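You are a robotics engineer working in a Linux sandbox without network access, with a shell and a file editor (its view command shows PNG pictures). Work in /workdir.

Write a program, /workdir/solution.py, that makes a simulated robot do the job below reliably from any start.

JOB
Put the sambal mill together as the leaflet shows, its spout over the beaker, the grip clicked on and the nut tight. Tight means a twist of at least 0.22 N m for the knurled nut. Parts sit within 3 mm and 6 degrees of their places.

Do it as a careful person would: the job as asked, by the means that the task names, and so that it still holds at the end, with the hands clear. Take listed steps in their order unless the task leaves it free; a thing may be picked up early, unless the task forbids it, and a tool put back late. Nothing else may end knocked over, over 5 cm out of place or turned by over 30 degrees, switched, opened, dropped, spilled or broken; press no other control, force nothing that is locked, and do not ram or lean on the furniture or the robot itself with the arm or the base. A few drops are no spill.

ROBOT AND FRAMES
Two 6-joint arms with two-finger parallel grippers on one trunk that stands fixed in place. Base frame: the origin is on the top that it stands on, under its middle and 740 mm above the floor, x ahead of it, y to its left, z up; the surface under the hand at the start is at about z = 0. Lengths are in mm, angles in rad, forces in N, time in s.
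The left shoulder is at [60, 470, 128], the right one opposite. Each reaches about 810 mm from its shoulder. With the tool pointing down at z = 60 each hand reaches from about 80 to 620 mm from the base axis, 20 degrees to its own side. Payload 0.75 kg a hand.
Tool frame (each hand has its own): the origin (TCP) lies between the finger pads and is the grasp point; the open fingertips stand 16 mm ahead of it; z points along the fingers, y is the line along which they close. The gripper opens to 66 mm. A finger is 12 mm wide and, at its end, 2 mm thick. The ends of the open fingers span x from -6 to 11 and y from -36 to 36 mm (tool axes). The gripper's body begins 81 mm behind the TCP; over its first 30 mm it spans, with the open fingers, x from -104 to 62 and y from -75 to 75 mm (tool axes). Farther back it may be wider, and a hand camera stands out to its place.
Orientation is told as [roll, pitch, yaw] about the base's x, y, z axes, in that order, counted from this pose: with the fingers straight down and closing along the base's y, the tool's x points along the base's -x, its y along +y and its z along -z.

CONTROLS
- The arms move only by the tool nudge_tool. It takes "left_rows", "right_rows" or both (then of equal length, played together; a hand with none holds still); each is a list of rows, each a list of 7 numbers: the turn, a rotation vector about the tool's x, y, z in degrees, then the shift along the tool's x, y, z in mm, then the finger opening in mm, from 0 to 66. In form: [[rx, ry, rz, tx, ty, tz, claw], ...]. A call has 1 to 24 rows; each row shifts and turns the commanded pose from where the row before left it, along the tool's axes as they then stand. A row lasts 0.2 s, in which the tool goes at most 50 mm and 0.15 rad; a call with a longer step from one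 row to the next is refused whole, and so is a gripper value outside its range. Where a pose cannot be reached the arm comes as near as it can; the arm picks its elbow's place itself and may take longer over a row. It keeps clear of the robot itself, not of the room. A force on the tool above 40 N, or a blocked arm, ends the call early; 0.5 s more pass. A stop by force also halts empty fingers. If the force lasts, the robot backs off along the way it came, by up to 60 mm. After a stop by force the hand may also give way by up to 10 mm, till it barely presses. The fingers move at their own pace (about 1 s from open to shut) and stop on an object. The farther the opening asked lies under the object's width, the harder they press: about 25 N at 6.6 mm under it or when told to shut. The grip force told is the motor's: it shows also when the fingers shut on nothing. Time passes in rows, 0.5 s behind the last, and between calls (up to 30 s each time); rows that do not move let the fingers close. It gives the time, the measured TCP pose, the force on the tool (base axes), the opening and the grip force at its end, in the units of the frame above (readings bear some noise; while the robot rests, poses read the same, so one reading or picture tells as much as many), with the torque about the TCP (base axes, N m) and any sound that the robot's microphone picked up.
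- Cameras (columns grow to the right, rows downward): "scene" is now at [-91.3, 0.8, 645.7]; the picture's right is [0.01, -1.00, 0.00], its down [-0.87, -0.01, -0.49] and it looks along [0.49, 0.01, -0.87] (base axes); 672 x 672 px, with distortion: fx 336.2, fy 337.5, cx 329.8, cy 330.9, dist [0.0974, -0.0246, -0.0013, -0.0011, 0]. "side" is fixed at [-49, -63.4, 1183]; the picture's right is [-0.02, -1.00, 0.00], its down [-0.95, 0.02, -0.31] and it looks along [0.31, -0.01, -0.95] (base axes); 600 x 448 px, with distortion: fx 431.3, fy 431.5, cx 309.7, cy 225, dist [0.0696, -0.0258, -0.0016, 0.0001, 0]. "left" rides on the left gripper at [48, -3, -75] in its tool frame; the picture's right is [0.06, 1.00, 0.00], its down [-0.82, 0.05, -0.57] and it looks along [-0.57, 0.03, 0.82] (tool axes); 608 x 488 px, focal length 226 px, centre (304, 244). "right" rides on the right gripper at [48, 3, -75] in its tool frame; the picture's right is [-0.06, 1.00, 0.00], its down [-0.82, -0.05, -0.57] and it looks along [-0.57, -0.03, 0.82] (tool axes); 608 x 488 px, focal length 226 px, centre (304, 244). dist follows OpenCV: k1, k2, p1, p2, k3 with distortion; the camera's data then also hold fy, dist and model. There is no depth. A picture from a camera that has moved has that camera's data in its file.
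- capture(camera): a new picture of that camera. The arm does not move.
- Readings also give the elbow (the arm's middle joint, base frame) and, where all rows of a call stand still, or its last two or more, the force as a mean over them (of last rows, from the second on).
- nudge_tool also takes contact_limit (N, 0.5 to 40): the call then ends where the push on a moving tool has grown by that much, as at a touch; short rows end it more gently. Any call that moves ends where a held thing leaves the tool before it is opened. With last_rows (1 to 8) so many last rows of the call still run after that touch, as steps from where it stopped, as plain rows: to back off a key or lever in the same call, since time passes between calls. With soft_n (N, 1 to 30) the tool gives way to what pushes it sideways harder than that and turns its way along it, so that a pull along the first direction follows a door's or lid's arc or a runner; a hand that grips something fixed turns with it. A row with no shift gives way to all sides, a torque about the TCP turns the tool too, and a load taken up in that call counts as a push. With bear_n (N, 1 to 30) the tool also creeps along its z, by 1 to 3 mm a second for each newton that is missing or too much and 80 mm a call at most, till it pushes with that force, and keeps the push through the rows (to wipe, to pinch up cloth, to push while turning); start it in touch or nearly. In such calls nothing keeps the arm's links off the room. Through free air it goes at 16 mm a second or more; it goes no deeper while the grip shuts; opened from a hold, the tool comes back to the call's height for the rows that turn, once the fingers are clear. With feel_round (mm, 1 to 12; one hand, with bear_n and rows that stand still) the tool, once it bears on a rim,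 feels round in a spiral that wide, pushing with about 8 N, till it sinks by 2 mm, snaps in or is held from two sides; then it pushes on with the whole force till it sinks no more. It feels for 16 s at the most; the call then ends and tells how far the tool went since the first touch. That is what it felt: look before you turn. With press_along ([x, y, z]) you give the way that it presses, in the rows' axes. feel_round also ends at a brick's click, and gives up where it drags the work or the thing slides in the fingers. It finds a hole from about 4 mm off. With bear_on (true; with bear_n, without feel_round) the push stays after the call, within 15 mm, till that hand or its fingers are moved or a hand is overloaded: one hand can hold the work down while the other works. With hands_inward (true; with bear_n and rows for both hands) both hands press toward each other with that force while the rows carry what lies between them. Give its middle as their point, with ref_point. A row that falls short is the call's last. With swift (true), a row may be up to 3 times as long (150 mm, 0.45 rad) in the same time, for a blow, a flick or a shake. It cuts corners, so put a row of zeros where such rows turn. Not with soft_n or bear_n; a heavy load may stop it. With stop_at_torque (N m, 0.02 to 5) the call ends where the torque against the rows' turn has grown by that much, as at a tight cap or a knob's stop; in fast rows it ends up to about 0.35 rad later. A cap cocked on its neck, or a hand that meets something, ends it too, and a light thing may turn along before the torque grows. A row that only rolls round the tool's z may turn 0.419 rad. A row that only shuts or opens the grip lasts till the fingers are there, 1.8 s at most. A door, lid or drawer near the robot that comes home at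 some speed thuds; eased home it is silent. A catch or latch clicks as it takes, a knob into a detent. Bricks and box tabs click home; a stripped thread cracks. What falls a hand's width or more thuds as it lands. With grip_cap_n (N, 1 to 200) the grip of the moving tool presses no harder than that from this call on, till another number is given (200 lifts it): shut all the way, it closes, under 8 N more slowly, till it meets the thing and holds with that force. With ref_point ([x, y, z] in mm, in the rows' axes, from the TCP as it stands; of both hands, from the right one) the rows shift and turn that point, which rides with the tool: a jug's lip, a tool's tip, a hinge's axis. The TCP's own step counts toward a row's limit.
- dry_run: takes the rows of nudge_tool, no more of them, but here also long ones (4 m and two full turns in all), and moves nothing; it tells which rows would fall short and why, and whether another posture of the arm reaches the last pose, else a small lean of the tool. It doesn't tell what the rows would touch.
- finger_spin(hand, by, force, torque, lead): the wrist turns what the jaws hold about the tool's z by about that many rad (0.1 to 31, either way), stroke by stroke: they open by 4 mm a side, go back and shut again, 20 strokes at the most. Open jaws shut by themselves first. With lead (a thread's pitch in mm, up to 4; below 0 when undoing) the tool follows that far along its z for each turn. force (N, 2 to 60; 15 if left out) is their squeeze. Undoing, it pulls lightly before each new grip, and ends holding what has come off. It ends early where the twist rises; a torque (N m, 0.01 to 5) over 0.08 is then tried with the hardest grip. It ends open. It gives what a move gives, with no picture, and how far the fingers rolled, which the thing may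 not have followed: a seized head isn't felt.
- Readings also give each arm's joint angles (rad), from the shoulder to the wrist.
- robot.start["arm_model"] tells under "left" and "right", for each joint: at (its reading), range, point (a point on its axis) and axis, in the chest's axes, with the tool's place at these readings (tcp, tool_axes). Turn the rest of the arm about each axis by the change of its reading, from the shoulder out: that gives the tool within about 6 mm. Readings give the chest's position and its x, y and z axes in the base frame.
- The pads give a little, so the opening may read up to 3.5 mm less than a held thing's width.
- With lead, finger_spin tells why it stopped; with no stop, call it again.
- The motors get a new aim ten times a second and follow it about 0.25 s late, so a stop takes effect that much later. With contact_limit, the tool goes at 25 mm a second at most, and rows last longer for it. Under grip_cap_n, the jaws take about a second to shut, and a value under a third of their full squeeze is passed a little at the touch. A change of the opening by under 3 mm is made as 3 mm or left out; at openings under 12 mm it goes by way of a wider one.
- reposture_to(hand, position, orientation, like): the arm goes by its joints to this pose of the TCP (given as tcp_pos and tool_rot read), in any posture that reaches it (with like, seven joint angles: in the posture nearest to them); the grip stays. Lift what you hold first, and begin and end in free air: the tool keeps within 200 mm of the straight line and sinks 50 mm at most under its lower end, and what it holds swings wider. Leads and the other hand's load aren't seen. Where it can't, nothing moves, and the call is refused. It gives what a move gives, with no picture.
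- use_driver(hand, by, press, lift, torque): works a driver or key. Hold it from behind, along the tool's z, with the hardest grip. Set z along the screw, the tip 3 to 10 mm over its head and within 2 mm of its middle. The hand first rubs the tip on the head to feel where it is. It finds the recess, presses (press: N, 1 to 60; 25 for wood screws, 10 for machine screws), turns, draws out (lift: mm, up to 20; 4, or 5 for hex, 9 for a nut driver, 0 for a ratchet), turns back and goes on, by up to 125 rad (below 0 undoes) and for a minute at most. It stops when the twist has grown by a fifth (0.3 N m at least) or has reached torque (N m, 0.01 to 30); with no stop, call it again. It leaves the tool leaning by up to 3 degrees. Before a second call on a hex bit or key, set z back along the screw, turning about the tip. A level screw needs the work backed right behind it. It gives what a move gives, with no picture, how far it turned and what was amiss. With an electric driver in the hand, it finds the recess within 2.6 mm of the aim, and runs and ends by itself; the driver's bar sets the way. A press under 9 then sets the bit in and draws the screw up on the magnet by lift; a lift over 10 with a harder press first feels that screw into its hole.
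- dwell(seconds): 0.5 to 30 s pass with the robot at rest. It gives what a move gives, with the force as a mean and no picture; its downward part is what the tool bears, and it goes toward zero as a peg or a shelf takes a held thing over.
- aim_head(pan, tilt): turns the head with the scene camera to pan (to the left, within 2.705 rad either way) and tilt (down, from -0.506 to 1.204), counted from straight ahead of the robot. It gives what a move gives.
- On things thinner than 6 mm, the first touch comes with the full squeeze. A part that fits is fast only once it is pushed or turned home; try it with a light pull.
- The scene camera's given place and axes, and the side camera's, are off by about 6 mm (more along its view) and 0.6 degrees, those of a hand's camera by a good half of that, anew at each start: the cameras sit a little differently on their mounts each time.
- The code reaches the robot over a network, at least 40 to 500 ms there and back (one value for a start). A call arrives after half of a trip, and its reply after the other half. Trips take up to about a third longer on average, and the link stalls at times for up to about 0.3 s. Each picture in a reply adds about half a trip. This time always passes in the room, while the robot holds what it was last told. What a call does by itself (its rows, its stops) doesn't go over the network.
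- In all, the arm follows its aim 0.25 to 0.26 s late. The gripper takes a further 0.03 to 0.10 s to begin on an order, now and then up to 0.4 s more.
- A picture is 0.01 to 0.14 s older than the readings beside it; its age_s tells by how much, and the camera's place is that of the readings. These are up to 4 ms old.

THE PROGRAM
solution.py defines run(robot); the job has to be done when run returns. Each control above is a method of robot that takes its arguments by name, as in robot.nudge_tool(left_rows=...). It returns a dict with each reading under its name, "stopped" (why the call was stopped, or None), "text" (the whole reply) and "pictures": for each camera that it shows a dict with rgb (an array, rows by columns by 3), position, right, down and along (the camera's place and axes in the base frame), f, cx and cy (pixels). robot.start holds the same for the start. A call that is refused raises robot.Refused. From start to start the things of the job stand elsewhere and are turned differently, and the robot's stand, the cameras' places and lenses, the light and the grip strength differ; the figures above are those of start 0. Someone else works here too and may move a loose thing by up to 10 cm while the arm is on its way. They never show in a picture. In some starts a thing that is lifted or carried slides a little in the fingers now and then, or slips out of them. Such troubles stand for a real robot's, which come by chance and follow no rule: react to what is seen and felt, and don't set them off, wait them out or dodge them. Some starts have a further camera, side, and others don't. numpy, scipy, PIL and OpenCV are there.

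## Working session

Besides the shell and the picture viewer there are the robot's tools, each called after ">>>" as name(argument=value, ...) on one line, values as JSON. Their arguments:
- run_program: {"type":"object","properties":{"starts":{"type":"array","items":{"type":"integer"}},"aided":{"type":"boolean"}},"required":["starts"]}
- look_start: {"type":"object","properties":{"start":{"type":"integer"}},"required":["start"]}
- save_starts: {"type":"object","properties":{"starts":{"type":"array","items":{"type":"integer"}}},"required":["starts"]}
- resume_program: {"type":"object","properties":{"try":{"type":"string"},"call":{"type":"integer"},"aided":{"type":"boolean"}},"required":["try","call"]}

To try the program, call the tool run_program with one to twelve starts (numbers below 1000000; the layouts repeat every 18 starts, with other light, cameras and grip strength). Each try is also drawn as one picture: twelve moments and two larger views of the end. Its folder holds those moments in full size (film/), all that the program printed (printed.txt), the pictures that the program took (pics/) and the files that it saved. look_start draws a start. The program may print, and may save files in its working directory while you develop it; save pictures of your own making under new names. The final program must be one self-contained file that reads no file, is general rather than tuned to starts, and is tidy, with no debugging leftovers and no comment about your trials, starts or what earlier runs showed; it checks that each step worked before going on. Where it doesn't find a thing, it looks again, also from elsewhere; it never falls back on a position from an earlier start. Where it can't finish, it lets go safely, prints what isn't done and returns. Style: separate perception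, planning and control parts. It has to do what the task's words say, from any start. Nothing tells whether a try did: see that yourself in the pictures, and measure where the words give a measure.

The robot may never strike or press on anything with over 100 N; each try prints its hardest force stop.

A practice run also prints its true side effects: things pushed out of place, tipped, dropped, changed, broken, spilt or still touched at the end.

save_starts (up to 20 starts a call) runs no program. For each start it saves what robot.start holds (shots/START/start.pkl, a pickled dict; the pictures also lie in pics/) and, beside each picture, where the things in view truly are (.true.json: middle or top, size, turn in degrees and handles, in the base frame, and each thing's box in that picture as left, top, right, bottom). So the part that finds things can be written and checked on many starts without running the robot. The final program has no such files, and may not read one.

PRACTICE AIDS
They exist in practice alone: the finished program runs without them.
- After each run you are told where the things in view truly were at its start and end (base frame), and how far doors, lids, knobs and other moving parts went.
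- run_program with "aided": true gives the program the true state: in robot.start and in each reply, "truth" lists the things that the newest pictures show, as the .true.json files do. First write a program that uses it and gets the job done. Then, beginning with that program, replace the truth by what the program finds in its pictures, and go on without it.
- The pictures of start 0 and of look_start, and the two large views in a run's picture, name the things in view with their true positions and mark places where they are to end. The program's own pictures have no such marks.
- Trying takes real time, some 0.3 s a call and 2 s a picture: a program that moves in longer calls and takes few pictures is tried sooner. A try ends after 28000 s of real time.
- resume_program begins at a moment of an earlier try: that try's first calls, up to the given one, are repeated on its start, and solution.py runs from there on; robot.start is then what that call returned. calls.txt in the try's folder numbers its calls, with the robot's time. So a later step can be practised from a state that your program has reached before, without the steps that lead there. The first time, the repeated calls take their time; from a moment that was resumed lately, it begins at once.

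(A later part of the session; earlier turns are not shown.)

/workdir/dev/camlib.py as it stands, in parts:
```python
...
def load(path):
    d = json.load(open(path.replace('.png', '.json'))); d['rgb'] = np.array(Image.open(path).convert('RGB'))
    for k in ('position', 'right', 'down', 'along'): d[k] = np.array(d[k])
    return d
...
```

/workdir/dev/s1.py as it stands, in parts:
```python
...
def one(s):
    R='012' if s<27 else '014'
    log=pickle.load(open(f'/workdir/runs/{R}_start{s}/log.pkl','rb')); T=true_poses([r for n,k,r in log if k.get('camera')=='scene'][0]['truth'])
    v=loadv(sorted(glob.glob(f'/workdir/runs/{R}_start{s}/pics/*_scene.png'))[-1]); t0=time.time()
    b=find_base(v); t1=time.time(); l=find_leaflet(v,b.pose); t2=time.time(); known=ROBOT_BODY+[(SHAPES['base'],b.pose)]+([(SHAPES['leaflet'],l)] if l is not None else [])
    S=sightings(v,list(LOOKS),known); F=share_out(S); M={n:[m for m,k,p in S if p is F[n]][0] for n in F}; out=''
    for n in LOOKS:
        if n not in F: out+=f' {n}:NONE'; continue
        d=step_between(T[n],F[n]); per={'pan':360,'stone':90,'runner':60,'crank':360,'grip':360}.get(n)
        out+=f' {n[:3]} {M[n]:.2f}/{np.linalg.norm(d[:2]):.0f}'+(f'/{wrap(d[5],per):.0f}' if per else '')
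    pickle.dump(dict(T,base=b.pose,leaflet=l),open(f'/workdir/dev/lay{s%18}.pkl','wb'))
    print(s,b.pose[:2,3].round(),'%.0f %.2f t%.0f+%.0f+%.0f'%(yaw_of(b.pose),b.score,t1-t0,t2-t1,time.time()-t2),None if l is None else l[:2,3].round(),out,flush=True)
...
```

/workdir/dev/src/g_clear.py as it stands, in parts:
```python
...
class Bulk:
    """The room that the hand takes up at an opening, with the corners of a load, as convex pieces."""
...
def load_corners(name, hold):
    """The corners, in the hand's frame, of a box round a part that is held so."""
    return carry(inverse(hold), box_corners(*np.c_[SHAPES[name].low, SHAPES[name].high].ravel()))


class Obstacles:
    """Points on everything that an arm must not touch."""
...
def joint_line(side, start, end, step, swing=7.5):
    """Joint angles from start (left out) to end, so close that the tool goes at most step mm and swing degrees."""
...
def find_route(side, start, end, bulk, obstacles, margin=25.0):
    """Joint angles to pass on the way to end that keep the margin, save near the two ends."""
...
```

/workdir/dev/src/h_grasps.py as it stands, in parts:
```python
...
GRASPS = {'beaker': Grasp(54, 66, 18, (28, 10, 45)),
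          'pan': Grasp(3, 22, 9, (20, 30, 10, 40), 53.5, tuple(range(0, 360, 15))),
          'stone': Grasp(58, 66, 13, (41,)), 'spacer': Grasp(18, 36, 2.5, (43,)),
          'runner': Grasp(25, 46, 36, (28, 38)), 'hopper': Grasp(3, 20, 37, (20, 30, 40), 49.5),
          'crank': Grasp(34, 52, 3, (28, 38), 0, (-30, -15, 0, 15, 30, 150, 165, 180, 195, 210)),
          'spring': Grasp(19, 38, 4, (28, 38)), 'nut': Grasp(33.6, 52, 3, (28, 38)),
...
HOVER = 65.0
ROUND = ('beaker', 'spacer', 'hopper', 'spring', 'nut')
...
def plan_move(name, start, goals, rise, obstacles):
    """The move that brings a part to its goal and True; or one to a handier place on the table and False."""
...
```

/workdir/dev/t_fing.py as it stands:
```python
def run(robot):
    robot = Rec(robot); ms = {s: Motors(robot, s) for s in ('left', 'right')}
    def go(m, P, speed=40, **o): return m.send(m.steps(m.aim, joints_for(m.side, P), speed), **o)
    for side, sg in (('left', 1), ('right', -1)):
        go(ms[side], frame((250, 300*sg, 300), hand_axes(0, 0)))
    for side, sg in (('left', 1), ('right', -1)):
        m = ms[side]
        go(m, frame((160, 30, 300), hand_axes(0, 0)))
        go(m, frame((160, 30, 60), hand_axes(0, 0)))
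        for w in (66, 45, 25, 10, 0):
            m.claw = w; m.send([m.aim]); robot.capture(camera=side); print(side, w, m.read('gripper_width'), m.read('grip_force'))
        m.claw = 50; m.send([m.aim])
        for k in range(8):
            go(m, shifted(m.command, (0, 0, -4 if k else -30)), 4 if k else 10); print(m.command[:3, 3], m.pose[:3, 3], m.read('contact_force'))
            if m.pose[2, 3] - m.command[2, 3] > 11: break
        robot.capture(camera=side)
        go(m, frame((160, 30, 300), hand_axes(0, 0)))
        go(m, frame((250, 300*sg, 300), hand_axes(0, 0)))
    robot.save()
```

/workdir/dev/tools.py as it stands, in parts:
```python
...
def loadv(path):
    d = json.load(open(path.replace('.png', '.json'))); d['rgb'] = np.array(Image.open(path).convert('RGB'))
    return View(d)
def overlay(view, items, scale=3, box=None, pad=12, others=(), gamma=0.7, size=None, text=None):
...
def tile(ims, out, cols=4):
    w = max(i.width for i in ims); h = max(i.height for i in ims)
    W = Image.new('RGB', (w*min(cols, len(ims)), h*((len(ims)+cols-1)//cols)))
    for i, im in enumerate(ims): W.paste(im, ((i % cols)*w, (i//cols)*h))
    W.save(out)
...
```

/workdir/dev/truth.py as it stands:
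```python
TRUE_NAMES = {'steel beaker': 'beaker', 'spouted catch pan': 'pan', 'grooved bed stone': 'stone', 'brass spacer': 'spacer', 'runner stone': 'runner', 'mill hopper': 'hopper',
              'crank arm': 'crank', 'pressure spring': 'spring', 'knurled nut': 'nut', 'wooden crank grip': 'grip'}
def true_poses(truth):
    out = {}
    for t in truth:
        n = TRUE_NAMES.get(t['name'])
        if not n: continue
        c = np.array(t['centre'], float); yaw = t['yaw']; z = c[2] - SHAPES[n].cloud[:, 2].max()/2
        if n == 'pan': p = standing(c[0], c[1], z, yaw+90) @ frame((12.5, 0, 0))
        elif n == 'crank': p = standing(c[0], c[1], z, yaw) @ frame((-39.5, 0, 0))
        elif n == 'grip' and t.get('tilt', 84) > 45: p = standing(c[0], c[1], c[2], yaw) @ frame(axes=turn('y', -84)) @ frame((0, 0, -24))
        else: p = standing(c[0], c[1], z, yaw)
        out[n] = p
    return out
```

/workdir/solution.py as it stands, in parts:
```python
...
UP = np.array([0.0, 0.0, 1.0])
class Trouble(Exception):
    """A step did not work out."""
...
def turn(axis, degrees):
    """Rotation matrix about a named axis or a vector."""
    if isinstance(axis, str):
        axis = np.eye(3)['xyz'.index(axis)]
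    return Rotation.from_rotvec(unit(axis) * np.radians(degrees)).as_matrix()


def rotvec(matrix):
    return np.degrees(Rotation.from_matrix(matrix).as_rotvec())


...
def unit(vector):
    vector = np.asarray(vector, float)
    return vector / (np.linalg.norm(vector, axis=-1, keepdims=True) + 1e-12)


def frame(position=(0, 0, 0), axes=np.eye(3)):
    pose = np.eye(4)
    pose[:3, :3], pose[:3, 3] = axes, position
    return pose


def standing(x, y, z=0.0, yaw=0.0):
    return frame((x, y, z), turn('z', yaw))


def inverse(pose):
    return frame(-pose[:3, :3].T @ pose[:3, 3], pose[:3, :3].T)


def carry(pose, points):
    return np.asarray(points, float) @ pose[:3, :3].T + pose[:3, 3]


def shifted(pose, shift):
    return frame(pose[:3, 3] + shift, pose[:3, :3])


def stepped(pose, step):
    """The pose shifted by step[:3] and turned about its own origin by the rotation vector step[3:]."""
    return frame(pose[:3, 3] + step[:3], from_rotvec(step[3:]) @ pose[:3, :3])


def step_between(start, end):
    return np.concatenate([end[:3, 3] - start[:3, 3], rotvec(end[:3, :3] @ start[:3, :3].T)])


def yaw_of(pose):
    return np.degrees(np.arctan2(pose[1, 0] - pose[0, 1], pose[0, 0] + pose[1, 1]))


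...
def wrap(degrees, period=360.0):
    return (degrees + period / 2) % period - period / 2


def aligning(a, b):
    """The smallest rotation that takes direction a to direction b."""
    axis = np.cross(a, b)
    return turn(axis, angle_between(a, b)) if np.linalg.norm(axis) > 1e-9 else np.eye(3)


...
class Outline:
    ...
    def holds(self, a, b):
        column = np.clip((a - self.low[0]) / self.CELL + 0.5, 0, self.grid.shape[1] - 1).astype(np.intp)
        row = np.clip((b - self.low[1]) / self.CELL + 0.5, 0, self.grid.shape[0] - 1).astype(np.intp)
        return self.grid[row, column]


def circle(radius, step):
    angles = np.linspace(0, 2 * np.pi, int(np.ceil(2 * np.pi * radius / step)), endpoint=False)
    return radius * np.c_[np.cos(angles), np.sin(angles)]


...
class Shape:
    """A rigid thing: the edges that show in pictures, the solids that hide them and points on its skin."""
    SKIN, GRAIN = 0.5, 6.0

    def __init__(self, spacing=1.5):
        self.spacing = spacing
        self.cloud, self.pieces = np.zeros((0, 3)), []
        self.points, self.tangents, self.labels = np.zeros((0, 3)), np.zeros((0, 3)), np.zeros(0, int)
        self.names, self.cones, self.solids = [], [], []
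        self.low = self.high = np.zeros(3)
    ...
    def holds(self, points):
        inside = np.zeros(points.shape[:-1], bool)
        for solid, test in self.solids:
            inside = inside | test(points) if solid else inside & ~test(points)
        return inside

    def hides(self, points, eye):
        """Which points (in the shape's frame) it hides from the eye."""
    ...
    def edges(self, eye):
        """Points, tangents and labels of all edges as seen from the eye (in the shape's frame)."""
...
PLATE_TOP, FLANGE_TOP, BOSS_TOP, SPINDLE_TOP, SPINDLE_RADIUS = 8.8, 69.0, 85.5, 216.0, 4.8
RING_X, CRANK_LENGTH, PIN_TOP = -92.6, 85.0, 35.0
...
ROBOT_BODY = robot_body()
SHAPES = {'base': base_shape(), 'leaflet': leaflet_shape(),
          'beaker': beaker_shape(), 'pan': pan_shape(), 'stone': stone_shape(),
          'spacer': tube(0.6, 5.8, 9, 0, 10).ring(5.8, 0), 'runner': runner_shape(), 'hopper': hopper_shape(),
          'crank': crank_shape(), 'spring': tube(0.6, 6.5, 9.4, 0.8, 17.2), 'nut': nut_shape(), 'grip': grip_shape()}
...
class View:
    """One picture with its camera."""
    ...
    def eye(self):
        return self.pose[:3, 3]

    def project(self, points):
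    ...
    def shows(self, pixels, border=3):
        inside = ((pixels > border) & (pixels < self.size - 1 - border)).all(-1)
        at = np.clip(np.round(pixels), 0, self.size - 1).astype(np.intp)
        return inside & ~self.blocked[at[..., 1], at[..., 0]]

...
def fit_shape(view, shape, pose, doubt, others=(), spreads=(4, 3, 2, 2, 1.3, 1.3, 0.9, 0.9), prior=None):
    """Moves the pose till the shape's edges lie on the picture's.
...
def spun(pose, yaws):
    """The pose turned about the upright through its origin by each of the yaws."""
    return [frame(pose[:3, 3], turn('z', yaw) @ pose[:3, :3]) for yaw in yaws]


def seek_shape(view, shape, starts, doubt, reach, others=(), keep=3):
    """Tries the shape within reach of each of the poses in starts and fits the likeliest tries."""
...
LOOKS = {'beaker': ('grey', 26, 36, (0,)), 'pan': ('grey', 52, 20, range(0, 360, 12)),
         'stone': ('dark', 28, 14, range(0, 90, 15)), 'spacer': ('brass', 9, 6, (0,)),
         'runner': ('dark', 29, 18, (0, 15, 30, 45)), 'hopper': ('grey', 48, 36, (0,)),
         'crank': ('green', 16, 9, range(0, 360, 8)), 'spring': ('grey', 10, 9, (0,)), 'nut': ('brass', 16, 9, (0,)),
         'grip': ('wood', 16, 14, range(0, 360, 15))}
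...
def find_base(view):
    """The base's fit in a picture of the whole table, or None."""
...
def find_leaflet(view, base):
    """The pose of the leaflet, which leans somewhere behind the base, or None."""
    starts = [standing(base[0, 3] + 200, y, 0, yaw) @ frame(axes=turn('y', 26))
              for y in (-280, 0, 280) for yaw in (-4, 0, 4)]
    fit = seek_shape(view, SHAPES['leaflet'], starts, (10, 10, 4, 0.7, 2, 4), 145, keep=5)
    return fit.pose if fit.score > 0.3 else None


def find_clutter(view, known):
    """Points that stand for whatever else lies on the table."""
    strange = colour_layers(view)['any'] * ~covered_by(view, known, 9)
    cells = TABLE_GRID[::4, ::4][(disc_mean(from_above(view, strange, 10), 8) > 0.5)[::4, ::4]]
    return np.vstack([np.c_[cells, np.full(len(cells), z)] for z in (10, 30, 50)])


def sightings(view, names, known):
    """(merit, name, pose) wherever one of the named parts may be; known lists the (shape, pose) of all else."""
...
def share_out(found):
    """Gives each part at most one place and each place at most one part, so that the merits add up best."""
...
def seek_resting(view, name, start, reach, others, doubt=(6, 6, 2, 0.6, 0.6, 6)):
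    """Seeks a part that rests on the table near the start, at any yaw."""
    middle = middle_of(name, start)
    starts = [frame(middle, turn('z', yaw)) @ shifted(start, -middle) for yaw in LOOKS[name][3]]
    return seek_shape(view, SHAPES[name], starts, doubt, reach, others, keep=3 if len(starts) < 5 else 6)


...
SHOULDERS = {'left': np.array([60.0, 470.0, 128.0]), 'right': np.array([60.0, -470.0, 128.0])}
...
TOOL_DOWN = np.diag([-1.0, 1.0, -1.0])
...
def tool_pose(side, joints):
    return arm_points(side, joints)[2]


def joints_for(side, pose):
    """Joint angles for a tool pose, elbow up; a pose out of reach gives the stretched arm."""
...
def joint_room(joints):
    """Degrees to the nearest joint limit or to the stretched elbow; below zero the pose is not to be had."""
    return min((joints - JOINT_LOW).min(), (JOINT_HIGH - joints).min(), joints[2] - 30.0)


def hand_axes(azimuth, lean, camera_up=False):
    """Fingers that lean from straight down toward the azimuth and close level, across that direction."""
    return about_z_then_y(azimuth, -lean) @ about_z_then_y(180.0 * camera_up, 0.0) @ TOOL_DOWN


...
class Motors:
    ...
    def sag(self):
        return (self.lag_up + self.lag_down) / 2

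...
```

```bash
cd /workdir/dev; cat > src/e_hand.py <<'EOF'
# ======================================================================================================
# Perception: the hands' cameras
# ======================================================================================================

# Corners of the +y finger when shut: front and back of the tip, and a point up each of those two edges.
FINGER = np.array([(7.7, 0.3, 17.7), (-2.0, 0.0, 16.4), (16.4, 21.4, -27.0), (-25.6, 6.6, -48.1)])


def finger_corners(opening):
    return [(FINGER + (0, opening / 2, 0)) * (1, sign, 1) for sign in (-1, 1)]


def mask_fingers(view, hand, opening):
    """Marks the pixels that the fingers and their rail cover."""
    covered = np.zeros(view.blocked.shape, np.uint8)
    covered[-25:] = 1
    for corners, border in zip(finger_corners(opening), (0, view.size[0])):
        front, back, upper, lower = view.project(carry(hand, corners))
        outline = [back, front, upper, (border, upper[1] - 6), (border, view.size[1]), (lower[0], view.size[1]), lower]
        cv2.fillPoly(covered, [np.round(outline).astype(np.int32)], 1)
    view.blocked = cv2.dilate(covered, np.ones((5, 5), np.uint8)) > 0


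def doubt_from_camera(camera, pose, shift, swing):
    """The covariance of a thing's pose that comes from doubt about the camera's place and axes."""
    lever = np.eye(6)
    lever[:3, 3:] = np.radians(np.cross(np.eye(3), pose[:3, 3] - camera[:3, 3])).T
    return lever @ np.diag(np.repeat([shift, swing], 3) ** 2.0) @ lever.T


def fit_mount(picture, mount, opening):
    """Fits the fingers in a hand camera's picture; gives the camera's true pose on the hand and the fit's score."""
    view, fingers = View(picture), Shape(1.5)
    view.pose = mount
    for front, back, upper, lower in finger_corners(opening):
        for start, end in ((front, back), (front, upper), (back, lower)):
            fingers.line(start + 0.05 * (end - start), start + 0.88 * (end - start))
    doubt = doubt_from_camera(mount, np.eye(4), 3.5, 0.3)
    fit = seek_shape(view, fingers, [frame((0, 0, z)) for z in range(-9, 10, 3)], doubt, 9, keep=5)
    fit = fit_shape(view, fingers, fit.pose, doubt, spreads=(1.3, 1.0, 0.9), prior=np.eye(4))
    return inverse(fit.pose) @ mount, fit.score


class Calibration:
    """The offsets of the arms' joint readings and the base's place, as the hands' sights of the base tell them."""

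    def __init__(self, base):
        self.prior = np.r_[base[:2, 3], yaw_of(base), np.zeros(12)]
        self.state, self.sights = self.prior, []

    @property
    def base(self):
        return standing(*self.state[:2], 0, self.state[2])

    def offsets(self, side, state=None):
        first = 3 if side == 'left' else 9
        return (self.state if state is None else state)[first:first + 6]

    def count(self, side):
        return sum(sight[0] == side for sight in self.sights)

    def add(self, side, joints, view, fit):
        """Takes in a fit of the base, made with the arm at these joint angles."""
        doubt = 4 * fit.covariance + doubt_from_camera(view.pose, fit.pose, 1.0, 0.25)
        self.sights.append((side, joints - self.offsets(side), inverse(tool_pose(side, joints)) @ fit.pose,
                            np.linalg.cholesky(np.linalg.inv(doubt)).T))
        self.state = least_squares(self._misfit, self.state, loss='soft_l1', f_scale=2.0, max_nfev=12).x

    def _misfit(self, state):
        base = standing(*state[:2], 0, state[2])
        misses = [weight @ step_between(tool_pose(side, read + self.offsets(side, state)) @ seen, base)
                  for side, read, seen, weight in self.sights]
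        return np.concatenate(misses + [(state - self.prior) / np.r_[8, 8, 1.5, np.full(12, 1.8)]])


def upright(pose):
    """The pose with its tilt taken out."""
    return frame(pose[:3, 3], aligning(pose[:3, 2], UP) @ pose[:3, :3])


def without_spin(pose, like):
    """The pose turned about its own z till it differs from the other by a tilt alone."""
    return frame(pose[:3, 3], aligning(like[:3, 2], pose[:3, 2]) @ like[:3, :3])


def seek_held(view, name, hand, held, doubt, others=()):
    """Fits a part in the fingers; held is its supposed pose in the hand's frame and doubt is in the hand's axes."""
    axes = np.kron(np.eye(2), hand[:3, :3])
    lever = np.eye(6)
    lever[:3, 3:] = np.radians(np.cross(np.eye(3), (hand @ held)[:3, 3] - carry(hand, (3, 0, 10)))).T
    doubt = lever @ axes @ np.diag(np.square(doubt)) @ axes.T @ lever.T
    starts = [shifted(hand @ held, UP * lift) for lift in (0, -3, 3)]
    fit = seek_shape(view, SHAPES[name], starts, doubt, 5, others, keep=4)
    return fit_shape(view, SHAPES[name], fit.pose, doubt, others, (1.3, 1.0, 0.9, 0.9), hand @ held)
EOF
cat > src/k_arm.py <<'EOF'
# ======================================================================================================
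# Control: one arm
# ======================================================================================================

FRICTION = np.array([0.4, 0.5, 0.5, 0.45, 0.25, 0.45])


class Arm:
    """One arm with its gripper and camera. Poses are true ones, save for reading and command."""

    def __init__(self, robot, side, calibration):
        self.robot, self.side, self.calibration = robot, side, calibration
        self._note(robot.start)
        self.command, self.claw = self.reading, 66.0
        self.sag = np.array([0.0, 0.14, -0.45, 0.0, 0.15, 0.0])
        self.told_mount = self.mount = inverse(self.reading) @ View(robot.start['pictures'][side]).pose
        self.mounts = []

    def _note(self, reply):
        self.reply = reply
        axes = Rotation.from_euler('xyz', self.read('tool_rot')).as_matrix() @ TOOL_DOWN
        self.reading = frame(self.read('tcp_pos'), axes)

    def read(self, name):
        return self.reply[f'{self.side}_{name}']

    @property
    def width(self):
        return self.read('gripper_width')

    @property
    def joints(self):
        return joints_for(self.side, self.reading) + self.calibration.offsets(self.side)

    @property
    def pose(self):
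        return tool_pose(self.side, self.joints)

    def as_read(self, pose):
        return tool_pose(self.side, joints_for(self.side, pose) - self.calibration.offsets(self.side))

    def send(self, commands, **options):
        """Runs a row for each commanded pose; tells whether they all ran."""
        for first in range(0, len(commands), 24):
            poses = [self.command] + commands[first:first + 24]
            steps = [inverse(a) @ b for a, b in zip(poses, poses[1:])]
            rows = [[round(float(value), 5) for value in (*rotvec(step[:3, :3]), *step[:3, 3], self.claw)]
                    for step in steps]
            self._note(self.robot.nudge_tool(**{f'{self.side}_rows': rows}, **options))
            if self.reply['stopped'] or 'short' in self.reply['text']:
                self.command = self.reading
                return False
            self.command = poses[-1]
        return True

    def go(self, *route, step=45.0):
        """Goes by these joint angles, makes up for the joints' friction and learns how they sag."""
        change = route[-1] - (route[-2] if len(route) > 1 else self.joints)
        aims = [joints - self.calibration.offsets(self.side) + self.sag for joints in route]
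        last = aims[-1] + FRICTION * np.sign(change) * (np.abs(change) > 0.15)
        stops = [joints_for(self.side, self.command)] + aims[:-1] + [last]
        line = [aim for a, b in zip(stops, stops[1:]) for aim in joint_line(self.side, a, b, step, min(7.5, step / 3))]
        if not self.send([tool_pose(self.side, aim) for aim in line + [last, aims[-1]]]):
            raise Trouble(f'the {self.side} arm was held up')
        self.sag += 0.6 * np.clip(route[-1] - self.joints, -1, 1)

    def reach(self, pose, step=15.0):
        """A short move to a pose, repeated while the hand is still turned amiss."""
        for _ in range(3):
            self.go(joints_for(self.side, pose), step=step)
            if np.linalg.norm(step_between(self.pose, pose)[3:]) < 0.6:
                break

    def glide(self, shift, step=8.0, rest=1):
        """Shifts the command without turning it."""
        shift = self.as_read(shifted(self.pose, shift))[:3, 3] - self.reading[:3, 3]
        count = int(np.ceil(np.linalg.norm(shift) / step)) or 1
        return self.send([shifted(self.command, shift * min(row / count, 1)) for row in range(1, count + rest + 1)])

    def settle(self, point, target, within, tries=8):
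        """Brings a point of the hand level-wise over the target; gives what is left of the distance."""
        for count in range(tries + 1):
            miss = (target - carry(self.pose, point)) * (1, 1, 0)
            if np.linalg.norm(miss) < within or count == tries:
                return np.linalg.norm(miss)
            self.glide(unit(miss) * (np.linalg.norm(miss) + 0.5), 5.0)

    def grip(self, opening, **options):
        self.claw = opening
        self.send([self.command] * 3, **options)

    def look(self):
        """A picture of the hand's camera, placed truly and with the fingers masked."""
        picture = self.robot.capture(camera=self.side)['pictures'][self.side]
        view = View(picture)
        self.reading = view.pose @ inverse(self.told_mount)
        if self.width > 60 and len(self.mounts) < 3:
            mount, score = fit_mount(picture, self.told_mount, self.width)
            self.mounts += [step_between(self.told_mount, mount)] * (score > 0.5)
            self.mount = stepped(self.told_mount, np.median(self.mounts or [np.zeros(6)], 0))
        view.pose = self.pose @ self.mount
        mask_fingers(view, self.pose, self.width)
        return view
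EOF
cat >> src/h_grasps.py <<'EOF'


def viewpoints(side, target, mount, obstacles, distance, height):
    """Joint angles from which the hand's camera looks down at the target, with the fingertips at least that high."""
    found, bulk = [], Bulk(66.0)
    for lean, camera_up in ((0, False), (15, False), (10, True), (30, True), (45, True)):
        for bearing in range(0, 360, 20):
            axes = hand_axes(bearing, lean, camera_up)
            sight = axes @ mount[:3, :3] @ unit((0, -0.25, 1))
            pose = frame(target - distance * sight - axes @ mount[:3, 3], axes)
            pose[2, 3] = max(pose[2, 3], height + 17)
            joints = joints_for(side, pose)
            if joint_room(joints) > 8 and obstacles.gap(side, joints, bulk) > 35:
                found.append(joints)
    return found
EOF
cat > src/m_job.py <<'EOF'
# ======================================================================================================
# Control: the job
# ======================================================================================================

class Seat(NamedTuple):
    """The height of a part's underside when fitted, the turn after which it fits again (0: any), and the height
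    below which it must be placed exactly to go on."""
    height: float
    period: int
    tight: float


SEATS = {'beaker': Seat(PLATE_TOP, 0, PLATE_TOP + 3), 'pan': Seat(FLANGE_TOP, 360, BOSS_TOP),
         'stone': Seat(73, 90, BOSS_TOP), 'spacer': Seat(BOSS_TOP, 0, SPINDLE_TOP),
         'runner': Seat(95.5, 0, SPINDLE_TOP), 'hopper': Seat(112, 0, 118), 'crank': Seat(163, 60, SPINDLE_TOP),
         'spring': Seat(180, 0, SPINDLE_TOP), 'nut': Seat(212, 0, SPINDLE_TOP), 'grip': Seat(173.2, 0, 198)}
PARKED = {'left': frame((290, 480, 320), TOOL_DOWN), 'right': frame((290, -480, 320), TOOL_DOWN)}


class Job:
    """Keeps track of where things are and takes the steps of the leaflet."""

    def __init__(self, robot):
        self.robot, self.poses, self.fitted, self.clutter = robot, {}, [], np.zeros((0, 3))
        self.calibration = Calibration(standing(0, 0))
        self.arms = {side: Arm(robot, side, self.calibration) for side in SHOULDERS}

    # ---- what is where ---------------------------------------------------------------------------------

    def things(self, *but):
        """(shape, pose) of all that is known, but for the named ones."""
        base = self.calibration.base
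        return [(SHAPES[name], base @ pose if name in self.fitted else pose)
                for name, pose in self.poses.items() if name not in but]

    def obstacles(self, *but):
        return Obstacles(ROBOT_BODY + self.things(*but), self.clutter)

    def travel(self, arm, pose, load=None, but=()):
        """Takes an arm to a pose by a free way; the other arm is parked first."""
        for other in self.arms.values():
            if other is not arm:
                self.park(other)
        self.route(arm, pose, load, but)

    def route(self, arm, pose, load=None, but=()):
        bulk = Bulk(max(arm.claw, arm.width), load)
        arm.go(*find_route(arm.side, arm.joints, joints_for(arm.side, pose), bulk, self.obstacles(*but)))

    def park(self, arm):
        if np.linalg.norm(arm.pose[:3, 3] - PARKED[arm.side][:3, 3]) > 50:
            self.route(arm, PARKED[arm.side])

    def head_view(self):
        for arm in self.arms.values():
            self.park(arm)
        return View(self.robot.capture(camera='scene')['pictures']['scene'])

    def sight_base(self, arm, view, others=(), learn=True):
        """Fits the base in a hand's view and lets the calibration learn from it; gives its pose as seen, or None."""
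        base, rough = self.calibration.base, self.calibration.count(arm.side) < 2
        others = [*self.things('base', 'leaflet'), *others, ROBOT_BODY[0]]
        doubt = doubt_from_camera(view.pose, base, *((10, 2.5) if rough else (2.5, 0.6)))
        fit = seek_shape(view, SHAPES['base'], spun(base, (-5, 0, 5) if rough else (0,)), doubt, 70 if rough else 8,
                         others, keep=6 if rough else 2)
        fit = fit_shape(view, SHAPES['base'], fit.pose, doubt, others, (1.3, 1.0, 0.9), base)
        say('base', arm.side, fit.score, fit.length, step_between(base, fit.pose))
        show(view, 'base', fit.pose, others)
        if fit.score < 0.45 or fit.length < 150:
            return None
        in_hand = inverse(arm.pose) @ fit.pose
        if learn and fit.length > 400:
            self.calibration.add(arm.side, arm.joints, view, fit)
            view.pose = arm.pose @ arm.mount
        return arm.pose @ in_hand

    def calibrate(self, arm):
        """Shows the base to the hand's camera from three postures that differ widely."""
        middle = carry(self.calibration.base, (-20, 0, 60))
        choices = viewpoints(arm.side, middle, arm.mount, self.obstacles(), 300, 265)
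        visited, views = [], []
        while self.calibration.count(arm.side) < 3:
            if len(visited) > 6 or not choices:
                raise Trouble(f'the {arm.side} camera does not find the base')
            apart = [min(np.linalg.norm((joints - other) * (3, 3, 3, 1, 2, 0.5)) for other in visited) if visited
                     else -np.abs(joints - arm.joints).max() for joints in choices]
            visited.append(choices[int(np.argmax(apart))])
            self.travel(arm, tool_pose(arm.side, visited[-1]))
            view = arm.look()
            if self.sight_base(arm, view) is not None:
                views.append(view)
        return views

    def get_bearings(self):
        """Finds the base, the leaflet and the parts, and calibrates both arms."""
        head = self.head_view()
        fit = find_base(head)
        if fit is None:
            raise Trouble('the base is not to be seen')
        self.calibration.__init__(fit.pose)
        self.poses['base'], self.fitted = np.eye(4), ['base']
        leaflet = find_leaflet(head, fit.pose)
        if leaflet is not None:
            self.poses['leaflet'] = leaflet
        for arm in self.arms.values():
            self.calibrate(arm)
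        base = self.calibration.base
        fit = fit_shape(head, SHAPES['base'], fit.pose, doubt_from_camera(head.pose, base, 7, 0.6), ROBOT_BODY,
                        prior=base)
        self.head_fix = base @ inverse(fit.pose)
        head.pose = self.head_fix @ head.pose
        self.poses.update(share_out(sightings(head, list(LOOKS), ROBOT_BODY + self.things())))
        self.clutter = find_clutter(head, ROBOT_BODY + self.things())

    # ---- taking ----------------------------------------------------------------------------------------

    def goals(self, name):
        seat = SEATS[name]
        pose = self.calibration.base @ frame((RING_X * (name == 'beaker'), 0, seat.height))
        if name == 'crank':
            pose = pose @ standing(0, 0, 0, yaw_of(self.poses['runner']) + HEX_PHASE)
        if name == 'grip':
            pose = self.calibration.base @ self.poses['crank'] @ frame((CRANK_LENGTH, 0, 10.2))
        return [(0.0, goal) for goal in spun(pose, range(0, 360, seat.period or 15))]

    def sight_part(self, view, name, reach):
        """Fits a part that rests on the table near its known place; gives its pose or None."""
        start, others = self.poses[name], self.things(name, 'leaflet')
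        doubt = (8, 8, 2.5, 0.6, 0.6, 6)
        fit = seek_resting(view, name, start, reach, others, doubt) if reach > 10 else \
            seek_shape(view, SHAPES[name], [start], doubt, reach, others, keep=2)
        period = 0 if name in ROUND else {'stone': 90, 'runner': 60}.get(name, 360)
        spin = rotvec(fit.pose[:3, :3] @ start[:3, :3].T)[2]
        pose = frame(fit.pose[:3, 3], turn('z', wrap(spin, period) if period else 0) @ start[:3, :3])
        say('part', name, fit.score, fit.length, step_between(start, pose), np.sqrt(np.diag(fit.covariance))[:3])
        show(view, name, fit.pose, others)
        return pose if fit.score > 0.4 else None

    def take(self, name, move):
        """Grasps a part with the move's hold and lifts it; gives its pose in the hand."""
        arm, grasp = self.arms[move.side], GRASPS[name]
        arm.claw = grasp.opening
        self.travel(arm, shifted(self.poses[name] @ move.hold, UP * HOVER))
        for lift, reach in ((24, 25), (0, 5)):
            pose = self.sight_part(arm.look(), name, reach)
            if pose is None:
                raise Trouble(f'the {name} is not where it was')
            self.poses[name] = pose
            if lift:
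                arm.reach(shifted(pose @ move.hold, UP * lift))
        tips = np.array([2.75, 0, 17])
        target = carry(pose @ move.hold, tips)
        arm.settle(tips, target, 1.0, 4)
        self.lower(arm, tips, target, 12.0)
        arm.settle(tips, target, 1.0, 2)
        held = inverse(arm.pose) @ pose
        say('at', target - carry(arm.pose, tips), step_between(arm.pose, pose @ move.hold)[3:])
        held[1, 3] -= carry(held, carry(move.hold, tips))[1]
        arm.grip(0.0)
        say('width', arm.width, arm.read('grip_force'))
        if not max(grasp.width - 5, 0.8) < arm.width < grasp.width + 4:
            raise Trouble(f'the fingers missed the {name}')
        arm.glide(UP * (HOVER - 20), 10.0)
        return self.sight_held(arm, arm.look(), name, held, (1.5, 0.6, 1.5, 1.5, 2.5, 1.5))

    def sight_held(self, arm, view, name, held, doubt):
        fit = seek_held(view, name, arm.pose, held, doubt)
        pose = without_spin(fit.pose, arm.pose @ held) if name in ROUND + ('grip',) else fit.pose
        say('held', name, fit.score, fit.length, step_between(arm.pose @ held, pose), np.sqrt(np.diag(fit.covariance)))
        show(view, name, fit.pose)
        if fit.score < 0.3:
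            raise Trouble(f'the {name} does not sit in the fingers as it should')
        return inverse(arm.pose) @ pose

    # ---- placing ---------------------------------------------------------------------------------------

    def lower(self, arm, point, target, step, steer=True):
        """Lowers a point of the hand to the target; gives the height that was left when it was held up, or 0."""
        slack = None
        for _ in range(40):
            miss = target - carry(arm.pose, point)
            gap = arm.reading[2, 3] - arm.command[2, 3]
            say('  lower', miss, gap, arm.read('contact_force'), level=2)
            if miss[2] > -0.6:
                return 0.0
            if gap > (slack or 6.0) + 3.0:
                break
            slack = min(gap, 6.0) if gap > 2.5 and slack is None else slack
            if not arm.glide(np.r_[miss[:2] * 0.7 * steer, max(miss[2], -step)], 4.0):
                break
        return (carry(arm.pose, point) - target)[2]

    def wiggle(self, arm, point, radius, twist):
        """Circles a point of the hand ever wider and twists the hand about it, keeping the push."""
        start = arm.command
        pivot = carry(start, point)
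        commands = []
        for row in range(1, 24):
            swell = min(1.0, 0.5 + row / 32)
            shift = turn('z', row * 52) @ (radius * swell, 0, 0)
            commands.append(frame(pivot + shift, turn('z', twist * swell * np.sin(row * 0.62))) @ shifted(start, -pivot))
        arm.send(commands + [start])

    def aside(self, arm, name, held, hand, anchor_point):
        """A small shift from a hand pose at which the camera sees the point past the part that it holds."""
        view, choices = arm.look(), []
        for distance in (0, 18, 26, 36, 48):
            for angle in range(0, 360, 30):
                shift = turn('z', angle) @ (distance, 0, 0)
                pose = shifted(hand, shift)
                view.pose = pose @ arm.mount
                spots = anchor_point + np.c_[circle(9, 7), np.zeros(len(circle(9, 7)))]
                back = inverse(pose @ held)
                hidden = SHAPES[name].hides(carry(back, spots), carry(back, view.eye)) | ~view.shows(view.project(spots))
                room = joint_room(joints_for(arm.side, pose))
                choices.append((hidden.sum() * 10 + distance + 100 * (room < 0) + 10 * np.exp(-room / 5), shift))
        return min(choices, key=lambda choice: choice[0])[1]

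    def put(self, name, move, held):
        arm, seat, origin = self.arms[move.side], SEATS[name], held[:3, 3]
        entry = SPINDLE_TOP if name not in ('beaker', 'grip') else seat.tight + 12 * (name == 'beaker')
        in_base = inverse(self.calibration.base) @ move.goal
        over = shifted(move.goal, UP * (entry + 18 - seat.height)) @ inverse(held)
        if seat.tight == entry:
            over = shifted(over, self.aside(arm, name, held, over, np.r_[move.goal[:2, 3], entry]))
        self.travel(arm, shifted(over, UP * 8), load_corners(name, inverse(held)), (name,))
        arm.reach(over)
        del self.poses[name]
        for level in sorted({entry, seat.tight}, reverse=True):
            view = arm.look()
            held = self.sight_held(arm, view, name, held, (0.7, 0.3, 0.7, 0.7, 1.2, 0.7))
            base = self.sight_base(arm, view, [(SHAPES[name], arm.pose @ held)], level == entry)
            base = self.calibration.base if base is None else base
            origin = held[:3, 3]
            spot = carry(base, np.r_[in_base[:2, 3], level])
            say('tilt', step_between(arm.pose @ held, base @ in_base)[3:])
            arm.settle(origin, spot, 1.0, 4)
            self.lower(arm, origin, spot + UP * 4, 7.0)
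            say('settled', arm.settle(origin, spot, 0.4 if level == seat.tight else 1.5))
            show(arm.look(), name, arm.pose @ held)
            bottom = spot + UP * ((seat.height - 6 if level == seat.tight else seat.tight + 12) - level)
            for attempt in range(4):
                left = self.lower(arm, origin, bottom, 7.0 if level == seat.tight else 14.0, steer=level != seat.tight)
                say('left', left - 6 * (level == seat.tight), arm.read('contact_force'))
                if left < 8.5 or (name == 'spacer' and left < 16):
                    break
                self.wiggle(arm, origin, 3.5 + attempt, 4.0 * bool(seat.period))
        self.poses[name], self.fitted = in_base, self.fitted + [name]
        arm.glide(UP * 3.0)
        arm.grip(min(GRASPS[name].width + 8, 66))
        arm.glide(UP * max(SPINDLE_TOP + 35 - arm.pose[2, 3], 0) if name != 'beaker' else UP * 70, 14.0)
        show(arm.look(), name, move.goal)

    def set_down(self, name, move, held):
        arm = self.arms[move.side]
        self.travel(arm, shifted(move.goal @ inverse(held), UP * 40), load_corners(name, inverse(held)), (name,))
        self.lower(arm, held[:3, 3], move.goal[:3, 3] - UP * 8, 8.0)
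        arm.glide(UP * 3.0)
        self.poses[name] = move.goal
        arm.grip(GRASPS[name].opening)
        arm.glide(UP * HOVER, 14.0)

    def fit(self, name):
        for _ in range(3):
            seat = SEATS[name]
            rise = 50.0 if name in ('beaker', 'grip') else SPINDLE_TOP + 26 - seat.height
            goals = [(cost, shifted(goal, UP * 7 * (name == 'spacer'))) for cost, goal in self.goals(name)]
            move, final = plan_move(name, self.poses[name], goals, rise, self.obstacles(name))
            say('plan', name, move.side, move.cost, final, joints_for(move.side, self.poses[name] @ move.hold),
                joints_for(move.side, move.goal @ move.hold))
            held = self.take(name, move)
            if final:
                return self.put(name, move._replace(goal=shifted(move.goal, -UP * 7 * (name == 'spacer'))), held)
            self.set_down(name, move, held)


HEX_PHASE = 0.0
EOF
cat > dbg.py <<'EOF'
import pickle, os, time, traceback
from PIL import Image, ImageDraw
np.set_printoptions(suppress=True, precision=2, linewidth=200)
STATE = {'calls': 0, 'rec': None, 'log': None}
def say(*a, level=1):
    t = f"[{STATE['calls']}] " + ' '.join(f'{x:.2f}' if isinstance(x, (float, np.floating)) else ' '.join(str(np.array(x)).split()) if isinstance(x, (np.ndarray, list)) else str(x) for x in a)
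    if STATE['log'] is None: STATE['log'] = open('log.txt', 'w')
    STATE['log'].write(t + '\n'); STATE['log'].flush()
    if level == 0: print(t)
def show(view, name, pose, others=()):
    os.makedirs('fits', exist_ok=True)
    k = 0
    while os.path.exists(f"fits/{STATE['calls']:04d}_{k}_{name}.pkl"): k += 1
    names = {id(s): n for n, s in SHAPES.items()}
    pickle.dump(dict(pic=STATE.get('pic'), cam=view.pose, blocked=np.packbits(view.blocked), name=name, pose=pose, others=[(names[id(s)], p) for s, p in others if id(s) in names]), open(f"fits/{STATE['calls']:04d}_{k}_{name}.pkl", 'wb'))
class Rec:
    def __init__(s, robot):
        s._r = robot; s.start = robot.start; s.Refused = robot.Refused; s.log = [('start', {}, s._strip(robot.start))]; STATE['rec'] = s
    def _strip(s, r):
        r = dict(r); r['pictures'] = {k: {a: b for a, b in v.items() if a != 'rgb'} for k, v in r.get('pictures', {}).items()}; return r
    def __getattr__(s, n):
        f = getattr(s._r, n)
        def g(**kw):
            r = f(**kw); s.log.append((n, kw, s._strip(r))); STATE['calls'] += 1
            if n == 'capture':
                STATE['pic'] = os.path.abspath(f"pics/{STATE['calls']:03d}_{kw['camera']}.png"); STATE['truth'] = r.get('truth')
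            elif r.get('stopped') or 'short' in r['text'] or any(w in r['text'].lower() for w in ('click', 'thud', 'crack', 'sound', 'hear')): say('TEXT', r.get('stopped'), '|', ' / '.join(l for l in r['text'].split('\n') if not l.startswith(('left_', 'right_', 'chest', 'head', 'time')))[:400])
            return r
        return g
    def save(s): pickle.dump(s.log, open('log.pkl', 'wb'))
def checkpoint(job, tag):
    d = dict(job={k: v for k, v in job.__dict__.items() if k not in ('robot', 'arms', 'calibration')}, cal=job.calibration.__dict__, calls=STATE['calls'],
             arms={s: {k: (STATE['rec']._strip(v) if k == 'reply' else v) for k, v in a.__dict__.items() if k not in ('robot', 'calibration')} for s, a in job.arms.items()})
    pickle.dump(d, open(f'ck_{tag}.pkl', 'wb')); say('CHECKPOINT', tag, STATE['calls'], level=0)
def restore(robot, path):
    d = pickle.load(open(path, 'rb')); job = Job.__new__(Job); job.__dict__.update(d['job']); job.robot = robot
    job.calibration = Calibration.__new__(Calibration); job.calibration.__dict__.update(d['cal']); job.arms = {}
    for s, v in d['arms'].items():
        a = Arm.__new__(Arm); a.__dict__.update(v); a.robot = robot; a.calibration = job.calibration; job.arms[s] = a
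    STATE['calls'] = d['calls']; return job
EOF
cat > t_run.py <<'EOF'
RESUME, STEPS = None, ['beaker', 'pan', 'stone']
def run(robot):
    robot = Rec(robot)
    try:
        if RESUME: job = restore(robot, RESUME)
        else:
            job = Job(robot); job.get_bearings()
            say('cal', job.calibration.state, [step_between(a.told_mount, a.mount) for a in job.arms.values()], sorted(job.poses), len(job.clutter)); checkpoint(job, 'bearings')
        for n in STEPS:
            job.fit(n); checkpoint(job, n)
    except Exception:
        say(traceback.format_exc(), level=0)
    robot.save()
EOF
cat > build.sh <<'EOF'
#!/bin/bash
# build.sh RESUME_PKL|None "step step"
cd /workdir/dev; for f in src/*.py dbg.py ${3:-t_run.py}; do cat $f; echo; echo; done > ../solution.py
python - "$1" "$2" <<'P'
import sys,re
s=open('/workdir/solution.py').read(); r=None if sys.argv[1]=='None' else '/workdir/runs/'+sys.argv[1]
s=re.sub(r'RESUME, STEPS = .*', f'RESUME, STEPS = {r!r}, {sys.argv[2].split()!r}', s); open('/workdir/solution.py','w').write(s); compile(s,'s','exec')
P
EOF
chmod +x build.sh; ./build.sh None "beaker pan stone"; head -5 ../runs/010_start0/calls.txt | cut -c1-150; ls ../runs/010_start0/pics | head; python - <<'EOF'
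import pickle
l=pickle.load(open('/workdir/runs/010_start0/log.pkl','rb')); print(l[1][0], l[1][2]['text'][:900])
EOF
```

```text
1 1.9 s nudge_tool
2 3.3 s nudge_tool
3 5.8 s nudge_tool
4 7.9 s nudge_tool
5 8.8 s nudge_tool
000_left.json
000_left.png
000_right.json
000_right.png
000_scene.json
000_scene.png
000_side.json
000_side.png
007_left.json
007_left.png
nudge_tool time_s: 1.9
left_tcp_pos: [251.5, 299.6, 301.5]
left_tool_rot: [-0.008, -0.002, 0.004]
left_contact_force: [3.8, -4.5, 4.4]
left_torque: [0.09, 0.03, 0.13]
left_gripper_width: 65.9
left_grip_force: 0.0
left_joint angles: [0.723, -0.316, 0.0, 1.653, 0.007, 1.799, 0.726]
left_elbow: [32.0, 493.9, 432.0]
right_tcp_pos: [309.5, -170.6, 311.1]
right_tool_rot: [-0.01, 0.009, 0.005]
right_contact_force: [5.3, 4.3, 5.5]
right_torque: [-0.04, 0.11, 0.03]
right_gripper_width: 65.9
right_grip_force: 0.1
right_joint angles: [0.876, 0.168, 0.0, 1.075, 0.0, 1.915, 0.871]
right_elbow: [129.8, -386.2, 414.0]
left joints allow a turn about the tool's z of: [3.665, -2.269]
chest position: [-0.2, -0.1, 128.1]
chest axes: [[1.0, 0.0, 0.0], [0.0, 1.0, 0.0], [0.0, 0.0, 1.0]]
head pan, tilt: [0.01, 1.059]
```

>>> run_program(starts=[0], aided=true)

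```text
start 0: the program ran to its end; ended at 314 s after 172 calls; force stops 0; side effects: none; picture: runs/014_start0/film.png
truly, at the start (base frame, mm): steel beaker middle [452.0, 362.0, 23.0], turned 81.0 degrees; spouted catch pan middle [360.0, 222.0, 14.0], turned 98.0 degrees; grooved bed stone middle [136.0, 192.0, 11.0], turned 44.0 degrees; brass spacer middle [237.0, 312.0, 5.0], turned 137.0 degrees; runner stone middle [242.0, -116.0, 40.0], turned -6.0 degrees; mill hopper middle [394.0, -116.0, 23.0], turned 91.0 degrees; crank arm middle [367.0, -318.0, 18.0], turned -66.0 degrees; pressure spring middle [522.0, 126.0, 9.0], turned -74.0 degrees; knurled nut middle [182.0, -227.0, 8.0], turned -113.0 degrees; wooden crank grip middle [456.0, 21.0, 14.0], turned 23.0 degrees; leaflet middle [625.0, -262.0, 133.0], turned -91.0 degrees
truly, at the end (base frame, mm): steel beaker middle [249.0, 31.0, 33.0], turned 37.0 degrees; spouted catch pan middle [328.0, 30.0, 84.0], turned -90.0 degrees; grooved bed stone middle [341.0, 30.0, 85.0], turned 90.0 degrees; brass spacer middle [237.0, 312.0, 5.0], turned 137.0 degrees; runner stone middle [242.0, -116.0, 40.0], turned -6.0 degrees; mill hopper middle [394.0, -116.0, 23.0], turned 91.0 degrees; crank arm middle [367.0, -318.0, 18.0], turned -66.0 degrees; pressure spring middle [522.0, 126.0, 9.0], turned -74.0 degrees; knurled nut middle [182.0, -227.0, 8.0], turned -113.0 degrees; wooden crank grip middle [456.0, 21.0, 14.0], turned 23.0 degrees; leaflet middle [625.0, -262.0, 133.0], turned -91.0 degrees; tomato middle [586.0, 335.0, 25.0], turned -10.0 degrees
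[19] CHECKPOINT bearings 19
[62] CHECKPOINT beaker 62
[126] CHECKPOINT pan 126
[172] CHECKPOINT stone 172
```

```bash
cd /workdir
cat > dev/sh.py <<'EOF'
from tools import *
def draw(f,size=330,pad=25,full=False,bare=False):
    d=pickle.load(open(f,'rb')); pic=d['pic']; v=loadv(pic); v.pose=d['cam']; v.blocked=np.unpackbits(d['blocked']).reshape(v.blocked.shape)>0
    it=[(SHAPES[d['name']],d['pose'])]; box=(60,0,548,488) if full else None
    if bare:
        p=v.project(carry(d['pose'],it[0][0].cloud)); box=box or (*np.maximum(p.min(0)-pad,0).astype(int),*np.minimum(p.max(0)+pad,v.size).astype(int)); it=[]
    return overlay(v,it,others=[(SHAPES[n],p) for n,p in d['others']],size=size,pad=pad,box=box,text=os.path.basename(f)[:-4])
if __name__=='__main__':
    run=glob.glob(f'/workdir/runs/{sys.argv[1]}*')[0]; a=sys.argv[2:]; o={k:eval(v) for k,v in (x.split('=') for x in a if '=' in x)}; a=[x for x in a if '=' not in x]; cols=o.pop('cols',4)
    fs=sorted(glob.glob(run+'/fits/*.pkl')); sel=[]
    for x in a:
        if '-' in x: lo,hi=map(int,x.split('-')); sel+=[f for f in fs if lo<=int(os.path.basename(f)[:4])<=hi]
        else: n,_,k=x.partition('_'); sel+=[f for f in fs if os.path.basename(f).startswith(f'{int(n):04d}_{k}')]
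    tile([draw(f,**o) for f in sel],'/workdir/v/a.png',cols)
EOF
grep -v '  lower' runs/014_start0/log.txt; ls runs/014_start0/pics | tail -3; cd dev; python sh.py 014 60-175 size=280 cols=5
```

```text
[5] base left 0.66 1260.42 [ 2.98 -4.68 -0.51 -0.61 -0.71 0.21]
[7] base left 0.70 1157.19 [ 0.83 3.67 -2.53 0.04 0.41 0.07]
[10] base left 0.65 1185.99 [ 0.27 0.48 0.96 0.18 0.07 -0.59]
[13] base right 0.65 1241.06 [ 7.63 15.87 -1.32 0.6 -0.04 3.01]
[16] base right 0.66 1213.92 [ 1.62 -8.59 0.67 -0.84 -0.86 -0.21]
[19] base right 0.76 1180.04 [-5.01 3.7 7.04 0.14 -1.52 0.52]
[19] cal [343.36 29.4 0.8 0.43 0.43 -0.88 0.16 1.12 -0.22 -0.39 -1.17 1.14 0.37 1.02 2.32] [[ 2.36 -4.21 -3.86 -0. -0.11 -0.38] [ 0.07 1.11 -4.85 -0.11 -0.14 0.34]] ['base' 'beaker' 'crank' 'grip' 'hopper' 'leaflet' 'nut' 'pan' 'runner' 'spacer' 'spring' 'stone'] 738
[19] CHECKPOINT bearings 19
[19] plan beaker left 0.27 True [-26.72 11.54 120.22 38.02 38.61 95.03] [-77.29 23.38 98.84 33.45 49.41 96.63]
[24] part beaker 0.48 710.90 [2.33 0.85 1.28 0. 0. 0. ] [0.23 0.23 0.38]
[26] part beaker 0.59 951.59 [1.43 0.54 0.47 0. 0. 0. ] [0.18 0.17 0.14]
[35] at [0.84 0.62 1.09] [0.6 0.78 0.03]
[36] width 51.80 24.60
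[38] held beaker 0.65 947.40 [ 0.48 0.12 -0.12 1.04 -2.9 -0.03] [0.13 0.16 0.08 0.26 0.21 1.49]
[41] held beaker 0.60 944.35 [-0.01 0.22 0.2 0.22 0.07 0. ] [0.13 0.18 0.08 0.29 0.21 0.7 ]
[41] base left 0.58 1142.60 [ 0.06 1.31 -1.6 -0.16 -0.06 0.08]
[41] tilt [-0.43 0.21 0.11]
[49] settled 0.91
[51] left 0.00 [ 0.8 -1. 3.1]
[52] held beaker 0.59 944.64 [-0.09 -0.38 0.02 -0.62 0.14 -0.01] [0.14 0.18 0.08 0.29 0.23 0.7 ]
[52] base left 0.67 923.12 [ 0.48 0.37 -0.9 -0.13 -0.1 0.07]
[52] tilt [0.77 0.5 0.17]
[56] settled 0.38
[58] left 2.25 [-1.1 -0.9 4.1]
[62] CHECKPOINT beaker 62
[62] plan pan left 1.61 True [-38.25 30.73 87.41 -15.41 75.84 -44.21] [-61.44 20.17 90.55 20.21 61.23 109.16]
[65] part pan 0.73 1085.70 [ 2.36 2.89 -0.44 -0. 0. -2.6 ] [0.1 0.12 0.24]
[67] part pan 0.71 1396.48 [-0.04 -0.5 -0.08 0. 0. -0.32] [0.06 0.07 0.14]
[74] at [0.89 0.28 0.93] [ 0.28 0.34 -0.58]
[75] width 4.20 24.80
[77] held pan 0.73 1412.93 [-3.04 -1.03 1.92 1.01 0.05 2.76] [0.08 0.08 0.15 0.14 0.14 0.64]
[81] held pan 0.47 1411.40 [ 0.06 -0.03 0.13 0.05 0.11 0.34] [0.07 0.08 0.16 0.16 0.18 0.45]
[81] base left 0.85 216.98 [-0.82 0.88 -0.6 -0.17 -0.31 -0.05]
[81] tilt [ 0.04 -0.79 -0.89]
[88] settled 0.51
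[99] left 0.00 [ 1.3 -1. 2.6]
[100] held pan 0.51 1413.61 [-0.08 0.07 0.2 0.09 0.25 0.11] [0.06 0.08 0.15 0.14 0.16 0.44]
[100] base left 0.83 531.94 [ 0.62 0.39 -0.38 0.32 -0.2 0.13]
[100] tilt [ 1.08 -0.21 -0.48]
[114] settled 1.50
[117] left 17.05 [-0.5 0.3 7.8]
[119] left 12.08 [-0.4 0.4 10.6]
[120] left 11.49 [-2. 2.1 8. ]
[121] left 11.11 [-2.9 3.8 9. ]
[126] CHECKPOINT pan 126
[126] plan stone left 1.36 True [-47. 8.65 133.58 -47.86 59.52 -43.72] [-43.66 22.28 93.71 -46.77 51.6 -93.41]
[129] part stone 0.78 346.86 [ 2.61 0.7 -0. 0. 0. 0.55] [0.24 0.21 0.5 ]
[132] part stone 0.79 473.02 [ 0.06 -0.32 -0.29 -0. 0. -0.8 ] [0.19 0.16 0.25]
[136] at [ 0.43 0.11 -0.22] [ 0.66 0.49 -0.57]
[137] width 57.30 24.90
[139] held stone 0.90 505.93 [-0.07 0.1 -0.58 -0.12 0.49 0.05] [0.2 0.18 0.19 0.6 0.61 0.53]
[143] held stone 0.82 505.81 [-0.05 -0.04 -0.1 -0.38 0.22 -0.12] [0.16 0.19 0.18 0.58 0.5 0.44]
[143] base left 0.69 313.56 [-0.12 1.56 -0.19 0.22 -0.03 -0.43]
[143] tilt [ 0.14 -0.41 -0.64]
[145] settled 0.02
[156] left 0.00 [ 0.3 -0.8 3. ]
[157] held stone 0.53 505.92 [-0.08 -0.08 0.01 -0.03 0.14 0.07] [0.17 0.24 0.21 0.72 0.51 0.47]
[157] base left 0.66 606.27 [ 1.34 -0.09 0.38 -0.09 -0.11 -0.49]
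[157] tilt [ 1.07 -0.09 -0.15]
[162] settled 0.04
[165] left 10.82 [-4.7 6.7 11.8]
[168] left -1.71 [-1.7 1.7 7.8]
[172] CHECKPOINT stone 172
194_left.png
205_left.json
205_left.pngTraceback (most recent call last):
  File "/workdir/dev/sh.py", line 14, in <module>
    tile([draw(f,**o) for f in sel],'/workdir/v/a.png',cols)
          ~~~~^^^^^^^
  File "/workdir/dev/sh.py", line 3, in draw
    d=pickle.load(open(f,'rb')); pic=d['pic']; v=loadv(pic); v.pose=d['cam']; v.blocked=np.unpackbits(d['blocked']).reshape(v.blocked.shape)>0
                                                 ~~~~~^^^^^
  File "/workdir/dev/tools.py", line 8, in loadv
    d = json.load(open(path.replace('.png', '.json'))); d['rgb'] = np.array(Image.open(path).convert('RGB'))
                  ~~~~^^^^^^^^^^^^^^^^^^^^^^^^^^^^^^^
FileNotFoundError: [Errno 2] No such file or directory: '/workdir/runs/014_start0/pics/062_left.json'
```

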